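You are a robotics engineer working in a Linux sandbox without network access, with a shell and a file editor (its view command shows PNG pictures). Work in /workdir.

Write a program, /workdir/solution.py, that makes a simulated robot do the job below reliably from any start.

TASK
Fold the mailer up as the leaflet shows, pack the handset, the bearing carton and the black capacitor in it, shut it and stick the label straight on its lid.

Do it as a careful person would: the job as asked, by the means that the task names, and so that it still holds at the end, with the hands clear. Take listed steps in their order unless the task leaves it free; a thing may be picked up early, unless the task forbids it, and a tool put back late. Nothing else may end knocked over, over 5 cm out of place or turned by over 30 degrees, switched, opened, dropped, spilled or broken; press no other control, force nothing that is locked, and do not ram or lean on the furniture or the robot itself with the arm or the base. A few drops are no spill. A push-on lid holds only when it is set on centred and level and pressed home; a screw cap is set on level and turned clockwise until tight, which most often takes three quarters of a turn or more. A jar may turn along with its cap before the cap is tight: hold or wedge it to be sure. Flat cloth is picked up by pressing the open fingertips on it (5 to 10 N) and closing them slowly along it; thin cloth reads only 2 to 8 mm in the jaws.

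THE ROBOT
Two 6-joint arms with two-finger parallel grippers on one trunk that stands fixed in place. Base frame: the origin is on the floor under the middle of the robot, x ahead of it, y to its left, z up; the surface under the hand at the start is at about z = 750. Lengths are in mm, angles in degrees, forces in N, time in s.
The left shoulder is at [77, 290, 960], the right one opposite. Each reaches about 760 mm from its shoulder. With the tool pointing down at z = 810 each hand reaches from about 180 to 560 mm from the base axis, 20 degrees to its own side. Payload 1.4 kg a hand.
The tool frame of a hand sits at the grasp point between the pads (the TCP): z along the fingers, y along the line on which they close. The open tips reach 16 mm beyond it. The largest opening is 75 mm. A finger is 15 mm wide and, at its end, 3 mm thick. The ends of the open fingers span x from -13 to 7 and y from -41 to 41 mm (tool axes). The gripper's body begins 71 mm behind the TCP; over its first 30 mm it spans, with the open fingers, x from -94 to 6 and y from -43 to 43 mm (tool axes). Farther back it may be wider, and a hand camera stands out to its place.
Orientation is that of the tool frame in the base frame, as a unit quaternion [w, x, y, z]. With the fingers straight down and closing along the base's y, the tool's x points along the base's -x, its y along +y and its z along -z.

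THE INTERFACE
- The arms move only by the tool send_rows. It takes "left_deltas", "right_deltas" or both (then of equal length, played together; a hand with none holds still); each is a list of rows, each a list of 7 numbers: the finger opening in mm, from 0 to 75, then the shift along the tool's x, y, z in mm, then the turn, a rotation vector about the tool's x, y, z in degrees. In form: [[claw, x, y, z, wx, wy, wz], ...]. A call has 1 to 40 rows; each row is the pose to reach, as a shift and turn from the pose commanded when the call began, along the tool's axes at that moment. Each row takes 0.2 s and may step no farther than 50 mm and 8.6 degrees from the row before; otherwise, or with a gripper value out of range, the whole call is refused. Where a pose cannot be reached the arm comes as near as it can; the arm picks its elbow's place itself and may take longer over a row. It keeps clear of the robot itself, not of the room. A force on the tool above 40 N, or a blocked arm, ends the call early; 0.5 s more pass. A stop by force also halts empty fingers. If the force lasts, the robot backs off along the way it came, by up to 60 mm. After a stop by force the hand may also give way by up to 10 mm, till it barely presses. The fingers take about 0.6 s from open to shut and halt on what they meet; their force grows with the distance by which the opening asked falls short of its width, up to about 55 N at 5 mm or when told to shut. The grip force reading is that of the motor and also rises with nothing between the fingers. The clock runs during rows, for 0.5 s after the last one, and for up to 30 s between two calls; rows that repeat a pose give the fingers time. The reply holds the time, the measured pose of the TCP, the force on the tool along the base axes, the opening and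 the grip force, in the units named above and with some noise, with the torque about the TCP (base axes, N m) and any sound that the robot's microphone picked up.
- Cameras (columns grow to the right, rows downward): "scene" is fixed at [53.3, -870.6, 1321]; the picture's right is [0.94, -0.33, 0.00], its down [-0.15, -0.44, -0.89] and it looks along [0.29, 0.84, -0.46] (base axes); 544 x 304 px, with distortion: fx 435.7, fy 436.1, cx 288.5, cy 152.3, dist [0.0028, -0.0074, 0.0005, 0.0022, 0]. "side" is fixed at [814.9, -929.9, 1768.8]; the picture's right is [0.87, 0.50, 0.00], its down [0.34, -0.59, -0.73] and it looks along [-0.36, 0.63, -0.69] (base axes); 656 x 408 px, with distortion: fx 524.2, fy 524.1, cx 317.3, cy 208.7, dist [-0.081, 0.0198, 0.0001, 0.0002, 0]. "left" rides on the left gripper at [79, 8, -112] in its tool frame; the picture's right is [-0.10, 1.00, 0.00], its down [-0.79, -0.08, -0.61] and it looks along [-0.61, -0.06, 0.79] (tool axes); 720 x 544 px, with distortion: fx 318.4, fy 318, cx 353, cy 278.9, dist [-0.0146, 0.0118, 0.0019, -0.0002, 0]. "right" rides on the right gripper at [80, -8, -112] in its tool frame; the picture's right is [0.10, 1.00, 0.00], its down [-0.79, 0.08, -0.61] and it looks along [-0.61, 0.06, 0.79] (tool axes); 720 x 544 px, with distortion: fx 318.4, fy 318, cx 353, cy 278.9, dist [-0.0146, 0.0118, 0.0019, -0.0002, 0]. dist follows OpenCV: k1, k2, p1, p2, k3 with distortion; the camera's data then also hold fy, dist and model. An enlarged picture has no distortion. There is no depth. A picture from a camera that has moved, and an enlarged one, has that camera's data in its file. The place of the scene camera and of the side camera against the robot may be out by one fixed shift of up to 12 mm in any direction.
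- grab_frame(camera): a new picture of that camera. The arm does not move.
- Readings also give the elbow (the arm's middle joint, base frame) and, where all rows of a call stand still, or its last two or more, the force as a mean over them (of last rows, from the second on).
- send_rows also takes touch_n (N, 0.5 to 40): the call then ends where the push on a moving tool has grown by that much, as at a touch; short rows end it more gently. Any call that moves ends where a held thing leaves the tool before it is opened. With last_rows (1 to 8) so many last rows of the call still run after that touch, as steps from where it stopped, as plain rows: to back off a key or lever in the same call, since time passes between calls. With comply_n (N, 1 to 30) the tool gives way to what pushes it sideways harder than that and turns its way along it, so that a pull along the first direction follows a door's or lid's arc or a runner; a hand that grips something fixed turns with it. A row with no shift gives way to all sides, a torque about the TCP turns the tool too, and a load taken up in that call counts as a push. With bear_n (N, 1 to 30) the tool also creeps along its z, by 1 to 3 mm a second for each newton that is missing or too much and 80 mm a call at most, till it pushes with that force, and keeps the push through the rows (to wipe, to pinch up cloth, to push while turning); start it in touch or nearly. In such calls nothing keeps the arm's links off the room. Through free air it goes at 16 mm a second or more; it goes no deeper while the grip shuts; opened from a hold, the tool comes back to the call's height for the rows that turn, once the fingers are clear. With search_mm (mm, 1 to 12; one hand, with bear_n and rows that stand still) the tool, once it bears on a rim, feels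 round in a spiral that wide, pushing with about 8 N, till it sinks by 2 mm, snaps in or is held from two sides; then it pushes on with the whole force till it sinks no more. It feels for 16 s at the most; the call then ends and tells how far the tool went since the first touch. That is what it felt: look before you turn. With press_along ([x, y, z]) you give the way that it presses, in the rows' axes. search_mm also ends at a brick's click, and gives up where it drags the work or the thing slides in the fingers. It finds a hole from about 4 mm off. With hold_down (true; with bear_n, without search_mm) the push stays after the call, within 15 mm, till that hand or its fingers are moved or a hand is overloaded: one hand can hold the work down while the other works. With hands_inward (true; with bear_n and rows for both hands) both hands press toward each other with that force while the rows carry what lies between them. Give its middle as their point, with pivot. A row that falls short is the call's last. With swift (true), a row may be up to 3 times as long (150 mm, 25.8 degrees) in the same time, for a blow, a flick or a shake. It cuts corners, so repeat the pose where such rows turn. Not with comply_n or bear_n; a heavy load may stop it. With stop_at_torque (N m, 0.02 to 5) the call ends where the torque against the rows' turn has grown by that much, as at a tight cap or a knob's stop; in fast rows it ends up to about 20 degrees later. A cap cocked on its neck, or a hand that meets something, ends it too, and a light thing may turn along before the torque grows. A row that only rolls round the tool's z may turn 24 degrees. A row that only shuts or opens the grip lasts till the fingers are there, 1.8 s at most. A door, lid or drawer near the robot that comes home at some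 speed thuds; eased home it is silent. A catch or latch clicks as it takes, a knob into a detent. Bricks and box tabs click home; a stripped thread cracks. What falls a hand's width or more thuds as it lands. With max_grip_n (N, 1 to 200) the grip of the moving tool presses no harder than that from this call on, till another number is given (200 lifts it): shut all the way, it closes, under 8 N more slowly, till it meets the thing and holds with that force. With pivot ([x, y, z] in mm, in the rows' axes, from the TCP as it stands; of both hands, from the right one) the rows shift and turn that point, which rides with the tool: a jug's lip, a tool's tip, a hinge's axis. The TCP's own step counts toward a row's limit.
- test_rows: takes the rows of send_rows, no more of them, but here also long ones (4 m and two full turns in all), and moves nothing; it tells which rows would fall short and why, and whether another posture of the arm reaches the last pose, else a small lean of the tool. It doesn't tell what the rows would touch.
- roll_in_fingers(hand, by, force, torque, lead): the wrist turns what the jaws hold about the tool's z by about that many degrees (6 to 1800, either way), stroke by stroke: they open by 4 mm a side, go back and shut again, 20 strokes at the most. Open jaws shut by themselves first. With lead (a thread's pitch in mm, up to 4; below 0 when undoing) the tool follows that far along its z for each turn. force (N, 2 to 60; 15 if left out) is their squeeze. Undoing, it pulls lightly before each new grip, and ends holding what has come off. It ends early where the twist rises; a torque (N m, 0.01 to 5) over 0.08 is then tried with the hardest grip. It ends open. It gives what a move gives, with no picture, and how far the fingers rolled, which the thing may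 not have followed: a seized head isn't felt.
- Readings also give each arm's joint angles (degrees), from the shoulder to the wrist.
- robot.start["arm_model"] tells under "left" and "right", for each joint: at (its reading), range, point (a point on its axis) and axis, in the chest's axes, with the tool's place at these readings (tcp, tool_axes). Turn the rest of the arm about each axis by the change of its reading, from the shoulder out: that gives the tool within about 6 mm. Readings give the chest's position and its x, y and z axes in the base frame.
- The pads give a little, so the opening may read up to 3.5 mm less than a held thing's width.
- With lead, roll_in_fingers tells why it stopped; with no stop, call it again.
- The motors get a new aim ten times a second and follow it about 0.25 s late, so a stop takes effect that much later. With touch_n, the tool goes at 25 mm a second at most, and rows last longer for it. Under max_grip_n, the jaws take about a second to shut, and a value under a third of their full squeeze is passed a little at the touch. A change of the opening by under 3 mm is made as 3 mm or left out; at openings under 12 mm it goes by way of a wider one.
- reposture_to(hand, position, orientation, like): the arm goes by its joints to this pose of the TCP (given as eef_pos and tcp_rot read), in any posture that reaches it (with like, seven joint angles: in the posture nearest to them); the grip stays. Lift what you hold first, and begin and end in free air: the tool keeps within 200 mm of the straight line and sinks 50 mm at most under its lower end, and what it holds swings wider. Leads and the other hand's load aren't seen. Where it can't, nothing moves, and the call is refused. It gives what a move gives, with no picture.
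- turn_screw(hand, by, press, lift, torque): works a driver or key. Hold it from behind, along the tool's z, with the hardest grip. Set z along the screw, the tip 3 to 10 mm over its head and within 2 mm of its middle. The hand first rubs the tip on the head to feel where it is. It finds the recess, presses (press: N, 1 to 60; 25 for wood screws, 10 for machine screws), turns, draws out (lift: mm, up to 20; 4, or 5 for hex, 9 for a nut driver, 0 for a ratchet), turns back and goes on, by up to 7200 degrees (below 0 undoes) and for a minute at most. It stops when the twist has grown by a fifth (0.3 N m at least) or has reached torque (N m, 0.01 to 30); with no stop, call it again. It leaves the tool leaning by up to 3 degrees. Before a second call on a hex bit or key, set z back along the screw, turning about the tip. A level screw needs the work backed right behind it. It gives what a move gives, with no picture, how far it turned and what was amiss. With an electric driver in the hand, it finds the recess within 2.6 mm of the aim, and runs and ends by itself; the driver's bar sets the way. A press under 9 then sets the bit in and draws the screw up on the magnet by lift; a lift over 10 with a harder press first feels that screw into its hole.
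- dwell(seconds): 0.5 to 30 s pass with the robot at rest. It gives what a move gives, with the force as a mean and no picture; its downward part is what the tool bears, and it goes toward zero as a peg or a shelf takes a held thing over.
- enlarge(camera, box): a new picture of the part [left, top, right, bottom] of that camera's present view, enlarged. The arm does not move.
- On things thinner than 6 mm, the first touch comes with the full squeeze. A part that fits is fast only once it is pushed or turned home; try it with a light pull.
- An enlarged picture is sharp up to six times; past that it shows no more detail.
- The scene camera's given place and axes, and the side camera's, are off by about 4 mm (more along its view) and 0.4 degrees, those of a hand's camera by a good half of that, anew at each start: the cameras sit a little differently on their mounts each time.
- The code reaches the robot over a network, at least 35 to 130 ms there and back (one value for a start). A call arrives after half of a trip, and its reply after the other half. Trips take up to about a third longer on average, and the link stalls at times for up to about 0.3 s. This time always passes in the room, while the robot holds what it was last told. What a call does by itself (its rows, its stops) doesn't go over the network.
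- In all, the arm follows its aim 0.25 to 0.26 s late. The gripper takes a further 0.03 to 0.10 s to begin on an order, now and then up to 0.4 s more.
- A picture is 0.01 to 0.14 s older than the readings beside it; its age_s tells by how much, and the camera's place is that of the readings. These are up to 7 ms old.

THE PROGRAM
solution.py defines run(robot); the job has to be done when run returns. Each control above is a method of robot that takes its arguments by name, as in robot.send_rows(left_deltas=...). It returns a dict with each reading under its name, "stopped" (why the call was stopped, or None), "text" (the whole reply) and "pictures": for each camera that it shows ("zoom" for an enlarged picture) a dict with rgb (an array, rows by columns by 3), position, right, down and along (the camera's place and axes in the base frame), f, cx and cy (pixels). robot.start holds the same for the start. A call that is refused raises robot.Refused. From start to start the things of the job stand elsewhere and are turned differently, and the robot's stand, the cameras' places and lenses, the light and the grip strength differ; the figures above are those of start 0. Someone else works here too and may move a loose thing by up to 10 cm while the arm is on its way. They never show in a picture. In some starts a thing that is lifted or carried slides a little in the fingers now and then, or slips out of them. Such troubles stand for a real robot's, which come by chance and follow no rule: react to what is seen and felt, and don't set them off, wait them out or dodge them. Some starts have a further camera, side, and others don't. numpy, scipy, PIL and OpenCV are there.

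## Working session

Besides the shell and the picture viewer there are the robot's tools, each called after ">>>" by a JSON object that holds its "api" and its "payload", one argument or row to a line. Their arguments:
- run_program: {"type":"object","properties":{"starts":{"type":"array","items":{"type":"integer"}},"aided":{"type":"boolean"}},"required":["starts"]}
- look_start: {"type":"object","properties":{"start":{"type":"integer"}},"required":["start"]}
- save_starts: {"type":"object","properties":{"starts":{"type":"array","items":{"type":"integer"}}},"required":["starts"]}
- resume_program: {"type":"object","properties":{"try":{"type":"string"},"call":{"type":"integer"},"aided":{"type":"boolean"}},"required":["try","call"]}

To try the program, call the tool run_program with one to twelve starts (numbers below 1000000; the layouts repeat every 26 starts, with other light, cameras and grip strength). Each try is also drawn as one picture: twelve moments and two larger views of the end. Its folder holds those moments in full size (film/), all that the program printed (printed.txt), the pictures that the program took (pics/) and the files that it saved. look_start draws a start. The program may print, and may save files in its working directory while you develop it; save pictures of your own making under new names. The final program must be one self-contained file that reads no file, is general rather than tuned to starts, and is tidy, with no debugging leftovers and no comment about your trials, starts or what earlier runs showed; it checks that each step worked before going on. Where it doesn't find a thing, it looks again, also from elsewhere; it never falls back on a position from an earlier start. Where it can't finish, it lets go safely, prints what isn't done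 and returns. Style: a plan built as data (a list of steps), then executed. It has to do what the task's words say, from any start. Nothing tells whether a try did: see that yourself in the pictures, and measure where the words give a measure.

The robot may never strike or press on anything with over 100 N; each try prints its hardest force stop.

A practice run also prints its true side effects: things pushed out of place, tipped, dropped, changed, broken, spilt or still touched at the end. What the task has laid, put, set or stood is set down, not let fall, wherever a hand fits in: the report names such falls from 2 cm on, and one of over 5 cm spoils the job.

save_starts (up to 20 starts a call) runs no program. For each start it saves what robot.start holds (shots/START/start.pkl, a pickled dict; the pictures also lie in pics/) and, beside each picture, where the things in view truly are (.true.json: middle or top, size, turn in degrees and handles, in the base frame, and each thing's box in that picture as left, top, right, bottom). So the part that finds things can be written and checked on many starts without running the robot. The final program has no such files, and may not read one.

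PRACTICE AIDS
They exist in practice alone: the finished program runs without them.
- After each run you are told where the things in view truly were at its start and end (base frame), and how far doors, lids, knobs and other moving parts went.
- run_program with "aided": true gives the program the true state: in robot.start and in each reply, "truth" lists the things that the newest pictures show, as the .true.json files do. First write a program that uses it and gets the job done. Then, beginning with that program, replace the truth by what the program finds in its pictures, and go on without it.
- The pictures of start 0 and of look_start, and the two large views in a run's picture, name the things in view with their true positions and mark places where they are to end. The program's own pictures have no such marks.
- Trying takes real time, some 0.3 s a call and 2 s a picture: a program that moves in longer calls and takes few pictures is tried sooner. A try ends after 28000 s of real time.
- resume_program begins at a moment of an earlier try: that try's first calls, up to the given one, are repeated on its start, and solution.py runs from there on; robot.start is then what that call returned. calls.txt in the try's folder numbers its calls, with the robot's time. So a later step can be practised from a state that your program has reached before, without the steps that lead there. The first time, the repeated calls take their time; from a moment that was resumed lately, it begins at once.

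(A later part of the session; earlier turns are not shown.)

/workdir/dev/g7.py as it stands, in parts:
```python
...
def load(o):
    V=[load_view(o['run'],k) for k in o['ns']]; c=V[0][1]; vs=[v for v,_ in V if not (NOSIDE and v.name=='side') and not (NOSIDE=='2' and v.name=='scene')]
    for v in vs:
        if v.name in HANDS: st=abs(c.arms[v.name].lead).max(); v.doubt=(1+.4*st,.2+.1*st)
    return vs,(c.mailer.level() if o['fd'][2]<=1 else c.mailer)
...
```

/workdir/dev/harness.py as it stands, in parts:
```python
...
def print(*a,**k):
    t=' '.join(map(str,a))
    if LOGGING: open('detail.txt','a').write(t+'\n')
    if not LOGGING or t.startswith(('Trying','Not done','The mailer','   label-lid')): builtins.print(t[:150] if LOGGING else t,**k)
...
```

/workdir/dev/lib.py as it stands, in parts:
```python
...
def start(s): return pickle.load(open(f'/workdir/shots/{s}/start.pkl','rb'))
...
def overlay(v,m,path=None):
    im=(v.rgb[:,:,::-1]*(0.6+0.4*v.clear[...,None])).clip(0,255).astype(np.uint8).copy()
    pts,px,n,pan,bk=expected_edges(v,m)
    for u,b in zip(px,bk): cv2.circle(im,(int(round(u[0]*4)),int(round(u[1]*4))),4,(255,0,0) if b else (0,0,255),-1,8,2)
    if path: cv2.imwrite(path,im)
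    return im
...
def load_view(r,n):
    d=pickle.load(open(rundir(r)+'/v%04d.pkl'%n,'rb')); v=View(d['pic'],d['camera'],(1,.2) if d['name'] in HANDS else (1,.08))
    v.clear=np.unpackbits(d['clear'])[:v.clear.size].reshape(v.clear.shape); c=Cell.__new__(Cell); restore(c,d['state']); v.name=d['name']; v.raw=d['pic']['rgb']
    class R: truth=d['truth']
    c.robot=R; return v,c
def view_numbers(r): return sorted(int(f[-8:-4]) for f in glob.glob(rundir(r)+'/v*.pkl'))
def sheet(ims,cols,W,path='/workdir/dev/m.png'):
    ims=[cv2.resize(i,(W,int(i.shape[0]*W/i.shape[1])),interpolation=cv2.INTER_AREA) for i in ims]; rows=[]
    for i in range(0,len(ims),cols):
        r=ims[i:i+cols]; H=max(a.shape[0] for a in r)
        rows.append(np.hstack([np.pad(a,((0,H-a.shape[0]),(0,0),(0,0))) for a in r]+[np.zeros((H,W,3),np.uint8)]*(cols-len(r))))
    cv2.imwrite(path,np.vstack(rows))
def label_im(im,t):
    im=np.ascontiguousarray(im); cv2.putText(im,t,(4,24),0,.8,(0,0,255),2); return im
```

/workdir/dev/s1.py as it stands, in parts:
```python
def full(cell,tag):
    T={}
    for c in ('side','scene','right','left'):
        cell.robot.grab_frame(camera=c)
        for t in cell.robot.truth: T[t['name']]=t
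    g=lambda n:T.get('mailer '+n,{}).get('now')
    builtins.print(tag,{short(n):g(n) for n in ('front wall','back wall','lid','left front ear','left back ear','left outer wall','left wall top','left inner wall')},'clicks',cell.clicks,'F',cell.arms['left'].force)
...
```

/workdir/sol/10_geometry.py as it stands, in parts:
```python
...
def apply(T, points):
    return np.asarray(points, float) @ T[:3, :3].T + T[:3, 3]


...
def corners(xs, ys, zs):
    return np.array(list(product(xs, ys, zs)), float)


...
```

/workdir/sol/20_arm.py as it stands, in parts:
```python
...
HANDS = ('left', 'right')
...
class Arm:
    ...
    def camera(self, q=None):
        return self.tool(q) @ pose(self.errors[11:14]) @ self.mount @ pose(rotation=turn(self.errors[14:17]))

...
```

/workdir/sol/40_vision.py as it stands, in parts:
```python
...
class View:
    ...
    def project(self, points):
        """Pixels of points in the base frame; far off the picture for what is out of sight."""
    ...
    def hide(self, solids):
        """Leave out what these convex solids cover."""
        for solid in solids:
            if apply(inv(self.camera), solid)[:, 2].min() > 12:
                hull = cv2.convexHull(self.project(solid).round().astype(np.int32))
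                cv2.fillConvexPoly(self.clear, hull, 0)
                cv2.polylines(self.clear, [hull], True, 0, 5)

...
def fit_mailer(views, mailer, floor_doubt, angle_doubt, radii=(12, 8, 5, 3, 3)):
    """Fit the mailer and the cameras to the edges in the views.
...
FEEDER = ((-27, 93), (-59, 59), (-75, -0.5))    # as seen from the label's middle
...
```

```bash
cd /workdir && cat sol/82_pack.py sol/86_label.py
```

```text
# ---------------------------------------------------------------------------- packing

# Where an item is set down in the box, and the y to which it is then slid: by the walls the open hand has no room.
PLACES = {'bearing carton': (-5, -14, -46), 'black capacitor': (-4, 17, 49), 'handset': (1, 5, 5)}
ITEM_GRIP = 11
OVER_WALL, OVER_ITEMS = 85, 32
UNDER_LID = (30, 36)      # the leans with which the hand clears the upright lid


def footprint(name, T):
    length, width, _ = ITEMS[name][0]
    return apply(T, block_cloud((-length / 2, length / 2), (-width / 2, width / 2), (0, 0), 8))


def plan_transfer(cell, name, start, place, lift, leans=range(-30, 41, 6)):
    """The left hand's poses above and at an item's start, and above and at its place."""
    (length, width, _), _ = ITEMS[name]
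    turns = [pose(rotation=rz(angle)) for angle in range(0, 360, 90 if length == width else 180)]
    grips = list(product(leans, (0, -length / 8, length / 8)))
    options = [(start @ turn_ @ grip, place @ pose(rotation=rz(flip)) @ grip)
               for lean, shift in grips for grip in [standing((shift, 0, 4), aim(0, lean, 0))]
               for turn_, flip in product(turns, (0, 180))]
    penalties = np.repeat([abs(lean) / 20 + abs(shift) / 4 for lean, shift in grips], len(options) // len(grips))
    return cell.choose('left', options, lambda option, k: raised(option[k // 2], lift * (1 - k % 2)),
                       [cell.obstacles('left', without=(name,))] * 4, [width + 30, width + 30, width, width + 4], penalties=penalties)


def find_again(cell, name):
    """Look for an item from where the hand is, and else from above its surroundings."""
    views = [cell.view('left')]
    if not (track_item(cell, name, views) or spot_item(cell, name, views)):
        spots = cell.items[name][:2, 3] + [(0, 0), (60, 80), (0, -100), (-60, 100), (100, 0)]
        if not any(track_item(cell, name, views[-1:]) or spot_item(cell, name, views) for views in views_from_above(cell, 'left', spots)):
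            raise Trouble(f'the {name} is not to be seen')


def set_down(cell, T):
    cell.glide('left', [raised(T, 24)])
    cell.settle('left')
    cell.glide('left', [raised(T, -3)], speed=30, wait=0.2)
    if cell.miss('left')[2] < -12:
        raise Trouble('the item does not get down to its place')


def home_in(cell, name, place, lift):
    """Bring the open hand close over an item, looking at it on the way; gives the poses of its transfer."""
    for _ in range(5):
        start = cell.items[name]
        poses = plan_transfer(cell, name, start, place, lift)
        follow = lambda T: cell.items[name] @ inv(start) @ T
        for height in (OVER_WALL, OVER_ITEMS):
            cell.travel('left', raised(follow(poses[1]), height), ITEMS[name][0][1] + 26)
            find_again(cell, name)
            if max(gap(start, cell.items[name])) > 12:
                break
        else:
            return *map(follow, poses[:2]), *poses[2:]
    raise Trouble(f'the {name} does not stay where it is seen')


def transfer(cell, name, place, lift):
    """Pick an item up and set it down in a place."""
    arm, size = cell.arms['left'], ITEMS[name][0]
    park(cell, 'right')
    poses = home_in(cell, name, place, lift)
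    cell.travel('left', raised(poses[1], OVER_ITEMS))
    cell.glide('left', [raised(poses[1], 3)])
    cell.settle('left')
    cell.glide('left', [poses[1]])
    if abs(cell.grip('left', 0, ITEM_GRIP, 1.6) - size[1] + 1) > 4:
        raise Trouble(f'the {name} is not in the fingers')
    snap(cell, 'gripped', ('left',)); tipinfo(cell, 'left')
    arm.carries(solid_of(size, cell.items[name]))
    try:
        cell.glide('left', [raised(poses[1], OVER_ITEMS)], ZERO, 100)
        (cell.approach if lift == OVER_WALL else cell.travel)('left', poses[2], speed=140, without=(name,))
        cell.settle('left', 2, 1)
        set_down(cell, poses[3])
        cell.items[name] = place
    except Trouble:
        if arm.width > size[1] - 6:
            cell.travel('left', raised(poses[1], OVER_ITEMS), speed=140, without=(name,))
            set_down(cell, poses[1])
        raise
    finally:
        arm.load = ()
    snap(cell, 'set down', ('left',)); tipinfo(cell, 'left')
    cell.grip('left', size[1] + 6)
    cell.glide('left', [raised(poses[3], OVER_WALL)], ZERO, 90)


def set_aside(cell, name, beside=NOTHING):
    """Take an item to a free place on the board, where it lies well for packing."""
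    things = cKDTree(np.vstack([cell.obstacles('left', without=(name, 'other hand')), beside])[:, :2])
    places = [pose((x, y, BOARD_Z), rz(yaw)) for x, y, yaw in product(range(260, 561, 15), range(100, 501, 15), range(0, 180, 30))]

    def cost(T):
        points = footprint(name, T)[:, :2]
        room = min(things.query(points)[0].min(), 15 + min(points[:, 0].min() - cell.edge, cell.end - points[:, 1].max()), 38)
        return abs(T[:2, 3] - (410, 300)).sum() / 20 + abs(yaw_of(T) - 90) / 10 - room if room > 20 else np.inf

    for place in sorted((T for T in places if cost(T) < np.inf), key=cost)[:60]:
        if possible(plan_transfer, cell, name, place, place, OVER_WALL, UNDER_LID[1:]) \
                and possible(plan_transfer, cell, name, cell.items[name], place, OVER_ITEMS):
            transfer(cell, name, place, OVER_ITEMS)
            cell.grip('left', ITEMS[name][0][1] + 26)
            return find_again(cell, name)
    raise Trouble(f'there is no free place for the {name}')


def work_area(cell):
    """Where the blank is to be tipped and folded, and where the open lid would hinder the hand from picking."""
    floor = cell.mailer.floor
    if not ready_to_tip(cell, floor):
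        floor = lying(cell.edge + 97, floor[1, 3], -11)
    x, y, _ = packing_place(cell)
    floors = (floor, drawn_in(cell) @ pose((12, 6, 0)) @ floor, lying(*work_place(cell)))
    return np.vstack([Mailer(T).cloud() for T in floors] + [block_cloud((x - 30, x + 160), (y, y + 195), (BOARD_Z, BOARD_Z), 12)])


def in_the_way(cell):
    area = cKDTree(work_area(cell)[:, :2])
    return [name for name, T in cell.items.items() if area.query(footprint(name, T)[:, :2])[0].min() < 15]


def clear_space(cell):
    for name in in_the_way(cell):
        set_aside(cell, name, work_area(cell))


def in_box_frame(cell, name):
    return apply(inv(cell.mailer.floor), footprint(name, cell.items[name]))[:, :2]


def packed(cell, name):
    """Whether an item was last seen on the box's floor, clear of where the lid's flaps go in."""
    return (abs(in_box_frame(cell, name)).max(0) < (60, 79)).all()


def still_to_slide(cell, name):
    _, first, last = PLACES[name]
    return np.sign(last - first) * (last - in_box_frame(cell, name)[:, 1].mean()) > 5


def look_into_box(cell, name):
    middle = cell.mailer.point('floor', 0, 0, CARD / 2)
    cell.travel('left', cell.vantage('left', middle, 260, heading=cell.mailer.yaw(), lean=10), 75)
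    views = [cell.view('left')]
    floor = partial(covers, cell.mailer.floor, (112, 160), margin=0)
    if not (track_item(cell, name, views) or spot_item(cell, name, views, floor, middle[2])):
        find_again(cell, name)
        raise Trouble(f'the {name} is not in the box')
    print('   seen', apply(inv(cell.mailer.floor), cell.items[name][:3, 3]))


def put_in(cell, name):
    """Set an item down in the box; one that lies awkwardly is first turned on the board."""
    if not packed(cell, name):
        place = cell.mailer.floor @ pose((*PLACES[name][:2], CARD / 2))
        if not possible(plan_transfer, cell, name, cell.items[name], place, OVER_WALL):
            set_aside(cell, name)
        transfer(cell, name, place, OVER_WALL)
        look_into_box(cell, name)


def slide_over(cell, name):
    """Push an item toward its side wall with the shut fingertips."""
    goal = PLACES[name][2]
    s = np.sign(goal)
    for _ in range(3):
        points = in_box_frame(cell, name)
        (x, y), side = points.mean(0), s * (s * points[:, 1]).min()
        if not still_to_slide(cell, name):
            return
        tips = [cell.mailer.point('floor', x + 3, at_y, 5) for at_y in (side - 13 * s, side + goal - y - 4 * s)]
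        rotations = [aim(cell.mailer.yaw(), lean, 0) for lean in range(18, 43, 6)]
        above, beside, pushed = cell.choose('left', rotations, lambda R, k: raised(standing(tips[k // 2], R), OVER_WALL * (k == 0)),
                                            [cell.obstacles('left', without=(name,))] * 3)
        cell.travel('left', above, 0)
        cell.glide('left', [raised(beside, 22)])
        cell.settle('left', 2, 1)
        cell.glide('left', [beside, pushed], speed=40)
        cell.settle('left', 2, 1)
        cell.glide('left', [beside, above], ZERO, 90)
        cell.items[name] = pose((goal - y) * cell.mailer.floor[:3, 1]) @ cell.items[name]
        look_into_box(cell, name)
# ---------------------------------------------------------------------------- the label

LABEL_ON_LID = (173.5, -19)
LABEL_BEND = np.array([-LABEL / 6, 0, 0])      # the label bends up here, about where it leaves its feeder
LABEL_TAIL = LABEL / 2 - LABEL_BEND[0]
LABEL_PRESS = 7
PEEL = ((15, 8), (20, 16), (20, 24), (15, 34), (5, 48), (0, 85))      # curl and lift


def label_place(cell):
    """Where the label is to lie, turned as on its feeder."""
    return pose(cell.mailer.point('lid', *LABEL_ON_LID, -CARD / 2), rz(cell.mailer.yaw()))


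def corner_grip(pitch, flip, heading, x=-33, y=-35):
    """The tool on the label's near right corner, which is bent up by a pitch, in the label's frame."""
    return about(LABEL_BEND, ry(pitch)) @ at((x, y, 0), rz(heading) @ [[0, 0, 1], [flip, 0, 0], [0, flip, 0]])


def peeling(label, curl, lift):
    """The frame of the pinched corner, curled up toward the label's middle and lifted."""
    return label @ pose((lift / 4, lift / 8, lift)) @ about((0, -LABEL / 6, 0), rx(-curl))


def laying(place, slope):
    """The label's frame while its far edge is on its place and the rest still slopes."""
    return place @ pose((LABEL_TAIL * (1 - np.cos(np.radians(slope))), 0, LABEL_TAIL * np.sin(np.radians(slope))))


def plan_labelling(cell):
    """The grip that serves both to peel the label and to lay it."""
    grips = list(product((34, 40, 48, 56), (1, -1), range(0, 76, 15)))
    place = label_place(cell)
    frames = [pose(shift) @ cell.label for shift in ((-30, 0, -12), (0, 0, -10), ZERO)]
    frames += [peeling(cell.label, *stage) for stage in ((30, 8), *PEEL[1::2])] + [raised(laying(place, 55), 14), place]
    scenes = [cell.obstacles('right', without=('other hand', 'label'))] * len(frames)
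    poses = cell.choose('right', grips, lambda grip, k: frames[k] @ corner_grip(*grip), scenes, [30] * 3 + [0] * (len(frames) - 4) + [10],
                        penalties=np.array([abs(pitch - 40) / 4 + abs(heading - 30) / 10 for pitch, _, heading in grips]), forces=ZERO)
    return inv(place) @ poses[-1]


def peel_label(cell):
    """Pinch the label's overhanging corner and peel it off the feeder; where it holds, the corner is curled more."""
    park(cell, 'left')
    find_label(cell)
    place, grip = label_place(cell), plan_labelling(cell)
    over = [pose((0, 30, height)) @ place @ grip for height in (0, 60, 120)]
    cell.travel('left', cell.vantage('left', place[:3, 3] + 25 * UP, 290, cell.mailer.yaw() - 100, 32, beside=swept_by(cell, 'right', over)))
    cell.travel('right', pose((-30, 0, -12)) @ cell.label @ grip, 30)
    cell.settle('right', 2, 1)
    cell.glide('right', [raised(cell.label @ grip, -10), cell.label @ grip], speed=40)
    cell.grip('right', 0, PINCH_FORCE, 1.0)
    for curl, lift in PEEL:
        for more in (0, 15, -25, 15):
            insist(cell, 'right', peeling(cell.label, curl + more, lift) @ grip, ZERO, 30 + lift / 3)
            tipinfo(cell, 'right')
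            if cell.miss('right')[2] < 11:
                break
        else:
            raise Trouble('the label does not come off')
    cell.label_grip = grip
    cell.look(['left'], {'lid': 2}, (8, 8, 0.3, 0.2, 0.2, 3))


def label_offset(cell, slope=0, depth=LABEL):
    """How far from its place the label lies, as a shift and turn, judged by its part from the far edge to a depth."""
    place, view = label_place(cell), cell.view('left')
    view.doubt = (4, 1)
    fit_mailer([view], cell.mailer, np.full(6, 1e-3), {})
    part = apply(pose((LABEL / 2, 0, 0), ry(slope)), corners((-depth, 0), (-LABEL / 2, LABEL / 2), (0,)))
    offset = lambda p: pose((p[0], p[1], 0), rz(p[2]))
    match = lambda p: match_solid([view], ['white'], apply(place @ offset(p), part))
    found, value = climb(match, max(product(range(-16, 17, 4), range(-16, 17, 4), range(-20, 21, 5)), key=match), (2, 2, 2), 5)
    print('   label', found, value)
    if value < 0.33:
        raise Trouble('the label is not on the lid')
    return offset(found)


def lay_label(cell):
    """Set the label's far edge on the lid, slide it to its place by sight and let the rest down."""
    if cell.label_grip is None:
        return
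    grip, place = cell.label_grip, label_place(cell) @ pose((-3, 0, 0))
    insist(cell, 'right', raised(laying(place, 55), 20) @ grip, ZERO, 90)
    cell.settle('right')
    for slope in (55, 40, 28):
        insist(cell, 'right', laying(place, slope) @ grip, None, 40)
    for _ in range(4):
        insist(cell, 'right', laying(place, 18) @ grip, None, 30)
        cell.settle('right')
        offset = label_offset(cell, 14, 25)
        place = place @ inv(offset)
        report(cell)
        if np.less(gap(offset, np.eye(4)), (1.5, 1)).all():
            break
    insist(cell, 'right', laying(place, 0) @ grip, None, 25, wait=0.4)


def press_spots(cell, spots, last_force=0):
    """Press the label on at these spots with the left fingertips; with a last force they stay on the last one."""
    points = apply(label_place(cell), np.c_[spots, np.zeros(len(spots))])
    rotations, forces = leaning(cell, (0, 15, 30, 42)), np.outer([LABEL_PRESS] * (len(spots) - 1) + [max(LABEL_PRESS, last_force)], -UP)
    poses = cell.choose('left', rotations, lambda R, k: standing(points[k], R), [cell.obstacles('left')] * len(points),
                        penalties=np.array([10 * (1 + R[2, 2]) for R in rotations]), forces=forces)
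    cell.travel('left', raised(poses[0], 30), 0)
    for T, force in zip(poses, forces):
        cell.glide('left', [raised(T, 16), raised(T, 3)], ZERO, 70)
        cell.glide('left', [T, T], [ZERO, force], 40, wait=0.2)
        tipinfo(cell, 'left')
        if T is not poses[-1] or not last_force:
            lift_off(cell, 'left', 16)


def stick_label(cell):
    """Press the label's far part on and hold it down while the fingers come off its glue."""
    if cell.label_grip is not None:
        press_spots(cell, [(33, 0), (33, 33), (33, -33), (0, 33), (0, 0), (6, -20)], 12)
        cell.grip('right', 10)
        insist(cell, 'right', backed(cell.arms['right'].target(), 48), ZERO, 25)
        cell.label_grip = None
        snap(cell, 'released', ('side',))
        lift_off(cell, 'left', 16)


def smooth_label(cell):
    """Press the label's near part on, and see that it lies on the lid."""
    watch(cell, 'right')
    press_spots(cell, [(-33, 0), (-33, -33), (-33, 33)])
    watch(cell, 'left')
    cell.look(HANDS, {'lid': 4})
    label_offset(cell)
    cell.labelled = True
```

```bash
cd /workdir && export OMP_NUM_THREADS=1 OPENBLAS_NUM_THREADS=1; cat > dev/j4.py <<'EOF'
exec(open('/workdir/dev/lib.py').read())
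import multiprocessing as mp
cv2.setNumThreads(1)
for a in sys.argv[1:]:
    if a.endswith('.py'): exec(open(a).read())
def job(d):
    r=d.split('/')[-1]; out=r
    for k in view_numbers(r)[12:20]:
        p=pickle.load(open(d+'/v%04d.pkl'%k,'rb'))
        if p['name'] in HANDS or p['state']['label'] is not None or p['state']['items'] or p['name'] in p['state']['corrections']: continue
        v,c=load_view(r,k); given=v.camera.copy(); v.doubt=(14,.6); px=v.project(c.mailer.floor[:3,3])
        sh=fit_mailer([v],c.mailer,np.full(6,1e-3),{},(45,30,20,12,8,5,3,3))[1]
        out+='  %s %d share %.2f shift %s px %s'%(v.name,k,sh,v.camera[:3,3]-given[:3,3],v.project(c.mailer.floor[:3,3])-px)
    return out
if __name__=='__main__':
    for o in mp.Pool(2).map(job,sorted(glob.glob('/workdir/runs/08[0127]_start*'))): print(o)
EOF
python3 dev/j4.py; python3 - <<'EOF'
import pickle,glob
print([(f.split('/')[-2],'side' in pickle.load(open(f,'rb'))['pictures']) for f in sorted(glob.glob('/workdir/shots/*/start.pkl')) if 'side' not in pickle.load(open(f,'rb'))['pictures']], len(glob.glob('/workdir/shots/*/start.pkl')))
EOF
```

```text
080_start10  scene 51 share 0.79 shift [-3.6 -4.2 -7.8] px [ -1.7 -10.9]  side 52 share 0.98 shift [-7.   2.7 -8.5] px [ 1.5 -3.3]
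080_start12  scene 51 share 0.80 shift [-14.4   8.8  -2.5] px [21.4 -2.3]  side 52 share 0.90 shift [-7.6 11.2  3.5] px [12.4  2.7]
080_start15  scene 51 share 0.88 shift [-8.5  4.1  2.1] px [10.3 -0.4]  side 52 share 0.97 shift [ -6.5  16.3 -10.4] px [-5.9  4.3]
080_start18  scene 51 share 0.94 shift [ 2.7 -5.8  1.5] px [-5.8 -3.9]  side 52 share 0.97 shift [ 4.  -2.3 -7.7] px [ 5.  -3.7]
080_start2  scene 53 share 0.63 shift [10.  19.9 -6.5] px [-2.9  1.6]  side 54 share 0.99 shift [13.7  3.7  3. ] px [ 2.8 -9.8]
080_start20  scene 53 share 0.83 shift [-20.6   2.7  -0.7] px [10.5 -6.3]  side 54 share 0.95 shift [-23.    2.5  -4.4] px [14.7 -5.4]
080_start21  scene 55 share 0.77 shift [-0.3  4.7  1.6] px [11.6 -2.7]  side 56 share 0.98 shift [ 5.2 13.1 -2.7] px [-3.6  4. ]
080_start24  scene 53 share 0.80 shift [ 1.5 -4.6 -1.5] px [-7.9 -2.3]  side 54 share 0.97 shift [-7.1 -0.5  1.2] px [ 2.2 -8.9]
080_start4  scene 53 share 0.80 shift [-7.4 15.6 -1.2] px [10.5  7.8]  side 54 share 0.97 shift [-7.7  9.4 -0.1] px [6.1 8.9]
080_start6  scene 53 share 0.83 shift [ -9.5 -19.6   0.5] px [ 8.3 -8. ]  side 54 share 0.98 shift [-10.   -0.8  -4.1] px [ -4.9 -10.3]
080_start8  scene 51 share 0.81 shift [-6.9 -5.1  1.3] px [ 8.8 -1.7]  side 52 share 0.97 shift [ 2.7 -3.9  3.5] px [  0.9 -12.1]
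080_start9  scene 53 share 0.83 shift [-7.5 -7.3 -3.7] px [15.1 -4.7]  side 54 share 0.99 shift [-9.5 -1.7  5.3] px [ 5.2 -7.4]
081_start0  scene 51 share 0.84 shift [14.1 -7.6  2.7] px [-18.   -1.2]  side 52 share 0.97 shift [17.6 -1.5  1.9] px [-16.8  -8.9]
081_start1  scene 51 share 0.87 shift [-10.3  -7.4   2.4] px [ 2.8 -3.2]  side 52 share 0.89 shift [-8.3 -7.6  5.6] px [14.  -3.7]
081_start10  scene 51 share 0.79 shift [-2.5 -4.4 -7.7] px [ -1.8 -10.9]  side 52 share 0.98 shift [-6.3  2.4 -8.5] px [ 1.5 -3.4]
081_start11  scene 51 share 0.82 shift [ 0.2 -1.6 -0.2] px [-10.7  -0.3]  side 52 share 0.85 shift [-4.6  5.1  2.2] px [ -4.4 -11.7]
081_start12  scene 51 share 0.80 shift [-13.4   8.6  -2.6] px [21.2 -2.3]  side 52 share 0.90 shift [-6.4 10.2  3.7] px [12.2  2.8]
081_start13  scene 51 share 0.87 shift [-7.7  5.   1.2] px [12.5  1.9]  side 52 share 0.97 shift [-1.2 -9.1 -5.1] px [-4.5  2.3]
081_start19  scene 53 share 0.81 shift [-15.1  -7.   -2.5] px [ 5.5 -7.6]  side 54 share 0.94 shift [-20.2  -0.2   3.6] px [ 3.2 -5.6]
081_start21  scene 55 share 0.77 shift [-1.8  4.7  1.8] px [11.8 -2.8]  side 56 share 0.98 shift [ 4.2 12.5 -2.5] px [-3.3  4. ]
081_start22  scene 51 share 0.95 shift [-3.7 10.5 -2.1] px [5.5 4.9]  side 52 share 0.99 shift [ 2.  16.6  1.2] px [-5.6  3.4]
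081_start5  scene 53 share 0.91 shift [ 4.4 -1.9 -0.3] px [-12.2  -3. ]  side 54 share 0.98 shift [10.2  1.4 -4.4] px [-9.7 -9.1]
081_start7  scene 51 share 0.76 shift [-21.3  11.1  -1.3] px [17.1  1. ]  side 52 share 0.97 shift [-14.9   8.1  -7.9] px [-13.1   8.5]
081_start9  scene 53 share 0.83 shift [-8.4 -7.  -3.2] px [14.7 -4.6]  side 54 share 0.99 shift [-9.8 -1.7  5. ] px [ 4.9 -7.4]
082_start10  scene 51 share 0.79 shift [-3.  -4.5 -7.8] px [ -2.1 -11. ]  side 52 share 0.98 shift [-7.1  2.8 -8.3] px [ 1.3 -3.3]
082_start11  scene 51 share 0.83 shift [ 0.4 -1.4 -0.4] px [-11.   -0.2]  side 52 share 0.86 shift [-4.   5.1  1.6] px [ -4.5 -11.6]
082_start12  scene 51 share 0.81 shift [-13.6   8.7  -2.5] px [21.2 -2.3]  side 52 share 0.91 shift [-6.5 10.5  3.7] px [12.3  2.8]
082_start19  scene 53 share 0.82 shift [-15.8  -7.3  -2.4] px [ 5.4 -7.7]  side 54 share 0.96 shift [-21.1   0.1   3.6] px [ 3.1 -5.8]
082_start21  scene 55 share 0.77 shift [-0.3  4.7  1.7] px [11.5 -2.7]  side 56 share 0.98 shift [ 5.2 13.1 -2.6] px [-3.6  4. ]
082_start22  scene 51 share 0.96 shift [-3.   9.5 -2.2] px [5.8 4.7]  side 52 share 1.00 shift [ 2.7 16.8  1. ] px [-5.2  3.5]
082_start28  scene 51 share 0.77 shift [4.7 4.9 1.1] px [ 1.5 -0.7]  side 52 share 0.99 shift [ 1.2  1.8 -2.3] px [-4.3 -6.2]
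082_start29  scene 51 share 0.93 shift [-12.1  -3.1  -0.7] px [-0.1 -5.9]  side 52 share 0.98 shift [ -9.4 -16.6  -9.4] px [0.7 8.5]
082_start32  scene 53 share 0.77 shift [-23.  -17.8  -1.2] px [13.2 -3.4]  side 54 share 0.97 shift [-20.5  -0.2   2.9] px [ -1.7 -13.8]
082_start33  scene 51 share 0.86 shift [-16.2  -5.3  -0.5] px [14.3 -3.2]  side 52 share 0.92 shift [-13.9  -0.8   1.4] px [12.6  5.3]
082_start49  scene 51 share 0.82 shift [-8.7 -9.3 -1.4] px [3.5 2.5]  side 52 share 1.00 shift [  7.7 -16.6  -3.7] px [-8.2  4.3]
082_start50  scene 53 share 0.85 shift [-5.2 -0.7  2.5] px [ 6.3 -5.3]  side 54 share 0.93 shift [-7.5 -1.1  1.8] px [ 1.1 -6.7]
087_start300  scene 51 share 0.85 shift [ 7.1 -8.9 -1.5] px [-20.   -8.2]
087_start303  scene 51 share 0.87 shift [ 6.2 -2.7  1.6] px [-17.1  -5.4]
087_start306  scene 51 share 0.78 shift [-15.8  -5.   -3.7] px [13.9 -8.6]
087_start309  scene 51 share 0.48 shift [-15.5  17.2  -9.2] px [19.4 -6.7]
087_start313  scene 51 share 0.92 shift [-12.6   6.    4.8] px [16.9 -0.4]
087_start317  scene 53 share 0.90 shift [-8.8 11.8  3. ] px [ 0.3 -1.7]
087_start320  scene 51 share 0.84 shift [  7.5 -15.    1.5] px [-3.8 -9.2]
087_start323  scene 51 share 0.77 shift [-10.8  -7.3   4. ] px [ 3.8 -4. ]
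[] 86
```

```bash
cd /workdir && cat > dev/j5.py <<'EOF'
exec(open('/workdir/dev/lib.py').read())
ims=[]
for r,k in (('087_start309',51),('080_start2',53)):
    v,c=load_view(r,k); ims.append(label_im(overlay(v,c.mailer),r+' before')); v.doubt=(14,.6)
    sh=fit_mailer([v],c.mailer,np.full(6,1e-3),{},(45,30,20,12,8,5,3,3))[1]; ims.append(label_im(overlay(v,c.mailer),'%.2f'%sh))
    ims.append(cv2.cvtColor(v.card.astype(np.uint8)*255,cv2.COLOR_GRAY2BGR))
sheet(ims,3,620)
EOF
python3 dev/j5.py
```

```text
(no output)
```

View /workdir/dev/m.png

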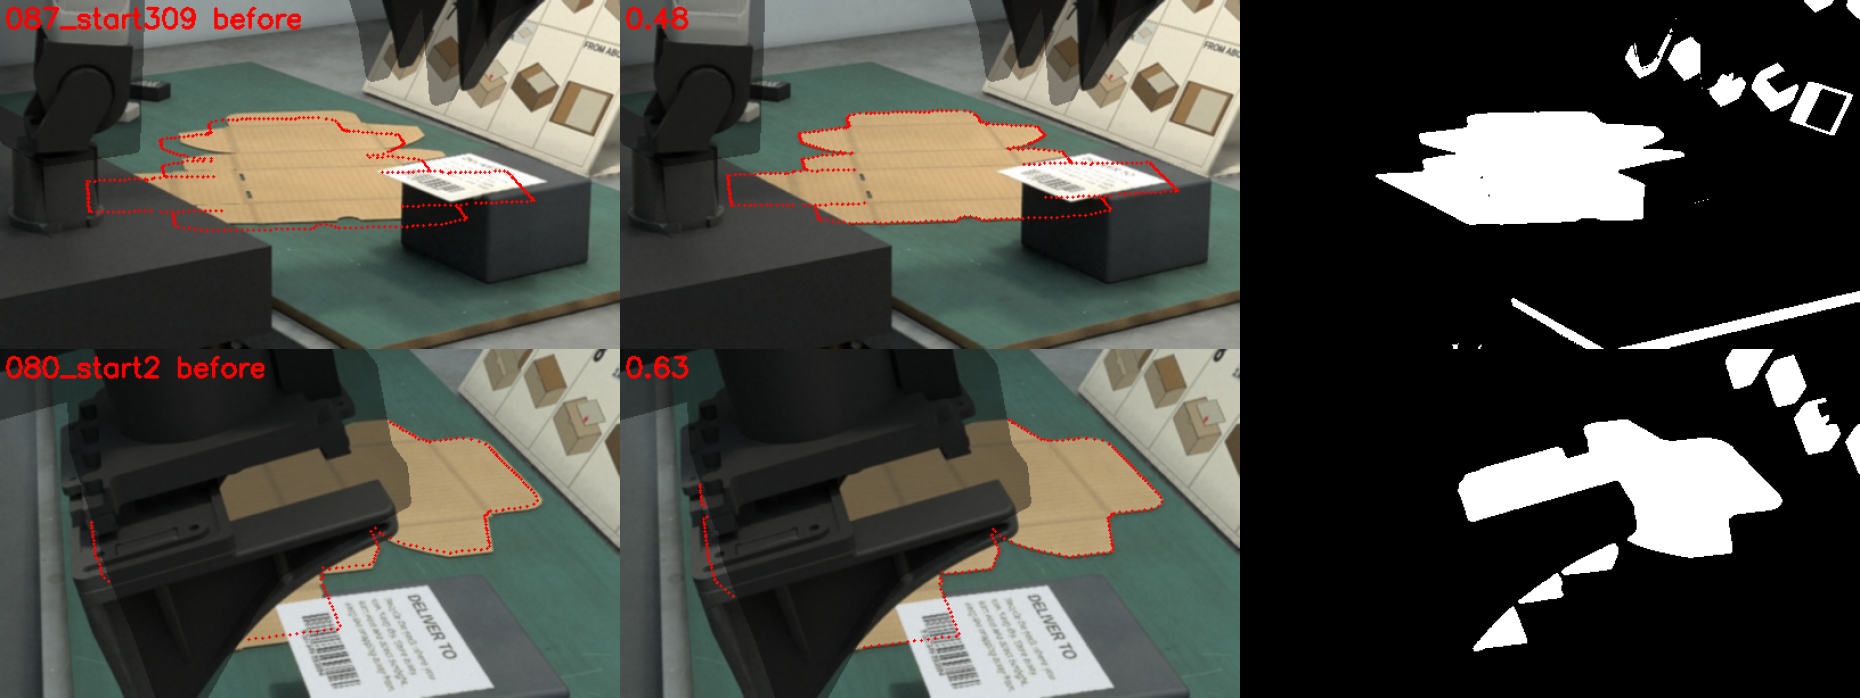

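```bash
cd /workdir && cat sol/10_geometry.py | sed -n 1,155p; cat > dev/j5.py <<'EOF'
exec(open('/workdir/dev/lib.py').read())
ims=[]
STAND=corners((-50,172),(-430,430),(812,858))
for r,k in (('087_start309',51),('087_start306',180),('087_start323',144),('081_start7',51),('082_start32',53),('082_start32',54)):
    v,c=load_view(r,k); v.hide([STAND]+([apply(c.label,corners((-50,93),*FEEDER[1:]))] if c.label is not None else [])); v.doubt=(14,.6)
    sh=fit_mailer([v],c.mailer,np.full(6,1e-3),{},(45,30,20,12,8,5,3,3))[1]; ims.append(label_im(overlay(v,c.mailer),r+' %.2f'%sh))
sheet(ims,3,620)
EOF
python3 dev/j5.py
```

```text
"""Fold the mailer, pack it, shut it and label it.

The arms are first calibrated against the flat blank. Every crease is then folded well past
its place, so that it springs back to where it belongs and no hand has to hold it there.
Lengths are in mm, angles in degrees, forces in N; a pose is a 4 x 4 matrix in the base frame.
"""
import re
from collections import namedtuple
from contextlib import suppress
from copy import copy
from functools import lru_cache, partial
from itertools import product

import cv2
import numpy as np
from scipy.ndimage import map_coordinates
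from scipy.optimize import least_squares
from scipy.spatial import ConvexHull, cKDTree
from scipy.spatial.transform import Rotation


class Trouble(Exception):
    """A step did not work."""


class OutOfReach(Trouble):
    """The robot would not make a move."""


class Slip(Trouble):
    """A move ended because what was between the fingers gave way or left them."""


# ---------------------------------------------------------------------------- geometry

DOWN = np.diag([-1.0, 1.0, -1.0])
UP = np.array([0.0, 0.0, 1.0])
ZERO = np.zeros(3)
NOTHING = np.zeros((0, 3))


def rx(deg):
    c, s = np.cos(np.radians(deg)), np.sin(np.radians(deg))
    return np.array([[1, 0, 0], [0, c, -s], [0, s, c]])


def ry(deg):
    c, s = np.cos(np.radians(deg)), np.sin(np.radians(deg))
    return np.array([[c, 0, s], [0, 1, 0], [-s, 0, c]])


def rz(deg):
    c, s = np.cos(np.radians(deg)), np.sin(np.radians(deg))
    return np.array([[c, -s, 0], [s, c, 0], [0, 0, 1]])


def turn(vector):
    return cv2.Rodrigues(np.radians(np.asarray(vector, float)))[0]


def turn_vector(matrix):
    return Rotation.from_matrix(matrix).as_rotvec(degrees=True)


def unit(v):
    return np.asarray(v, float) / np.linalg.norm(v)


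def wrap(deg, period=360):
    return (deg + period / 2) % period - period / 2


def pose(position=(0, 0, 0), rotation=None):
    T = np.eye(4)
    T[:3, 3] = position
    if rotation is not None:
        T[:3, :3] = rotation
    return T


def about(point, rotation):
    """The motion that turns about a point."""
    return pose(np.asarray(point, float) - rotation @ point, rotation)


def inv(T):
    return pose(-T[:3, :3].T @ T[:3, 3], T[:3, :3].T)


def apply(T, points):
    return np.asarray(points, float) @ T[:3, :3].T + T[:3, 3]


def yaw_of(T):
    return np.degrees(np.arctan2(T[1, 0], T[0, 0]))


def blend(A, B, t):
    w = turn_vector(A[:3, :3].T @ B[:3, :3])
    return pose(A[:3, 3] + t * (B[:3, 3] - A[:3, 3]), A[:3, :3] @ turn(w * t))


def gap(A, B):
    """Distance and angle between two poses."""
    cosine = (np.trace(A[:3, :3].T @ B[:3, :3]) - 1) / 2
    return np.linalg.norm(B[:3, 3] - A[:3, 3]), np.degrees(np.arccos(np.clip(cosine, -1, 1)))


def aim(heading, lean, spin):
    """Fingers that lean from straight down toward a heading, spun about their own axis."""
    return rz(heading) @ ry(-lean) @ rz(spin) @ DOWN


def corners(xs, ys, zs):
    return np.array(list(product(xs, ys, zs)), float)


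def spaced(a, b, step):
    return np.linspace(a, b, int(np.ceil(np.linalg.norm(np.subtract(b, a)) / step)) + 1)


def block_cloud(xs, ys, zs, step):
    """Points on the faces of a block."""
    points = corners(spaced(*xs, step), spaced(*ys, step), spaced(*zs, step))
    return points[(np.isclose(points, points.min(0)) | np.isclose(points, points.max(0))).any(1)]


def thinned(points, step=6):
    return points[np.unique(points // step @ (1, 1e3, 1e6), return_index=True)[1]]


def inside(outline, points):
    """Which of the 2-d points lie in the polygon."""
    a, b = outline[:, None, :], np.roll(outline, -1, 0)[:, None, :]
    x, y = points[:, 0], points[:, 1]
    dy = b[..., 1] - a[..., 1]
    cross = a[..., 0] + (y - a[..., 1]) * (b[..., 0] - a[..., 0]) / np.where(dy == 0, 1e-9, dy)
    return (((a[..., 1] > y) != (b[..., 1] > y)) & (x < cross)).sum(0) % 2 == 1


def climb(score, start, steps, halvings):
    """Pattern search for the highest score."""
    best, steps = np.array(start, float), np.array(steps, float)
    top = score(best)
    for _ in range(halvings):
        for _ in range(8):
            before = top
            for step in np.vstack([np.diag(steps), -np.diag(steps)]):
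                value = score(best + step)
                if value > top:
                    best, top = best + step, value
            if top == before:
                break
        steps = steps / 2
    return best, top
```

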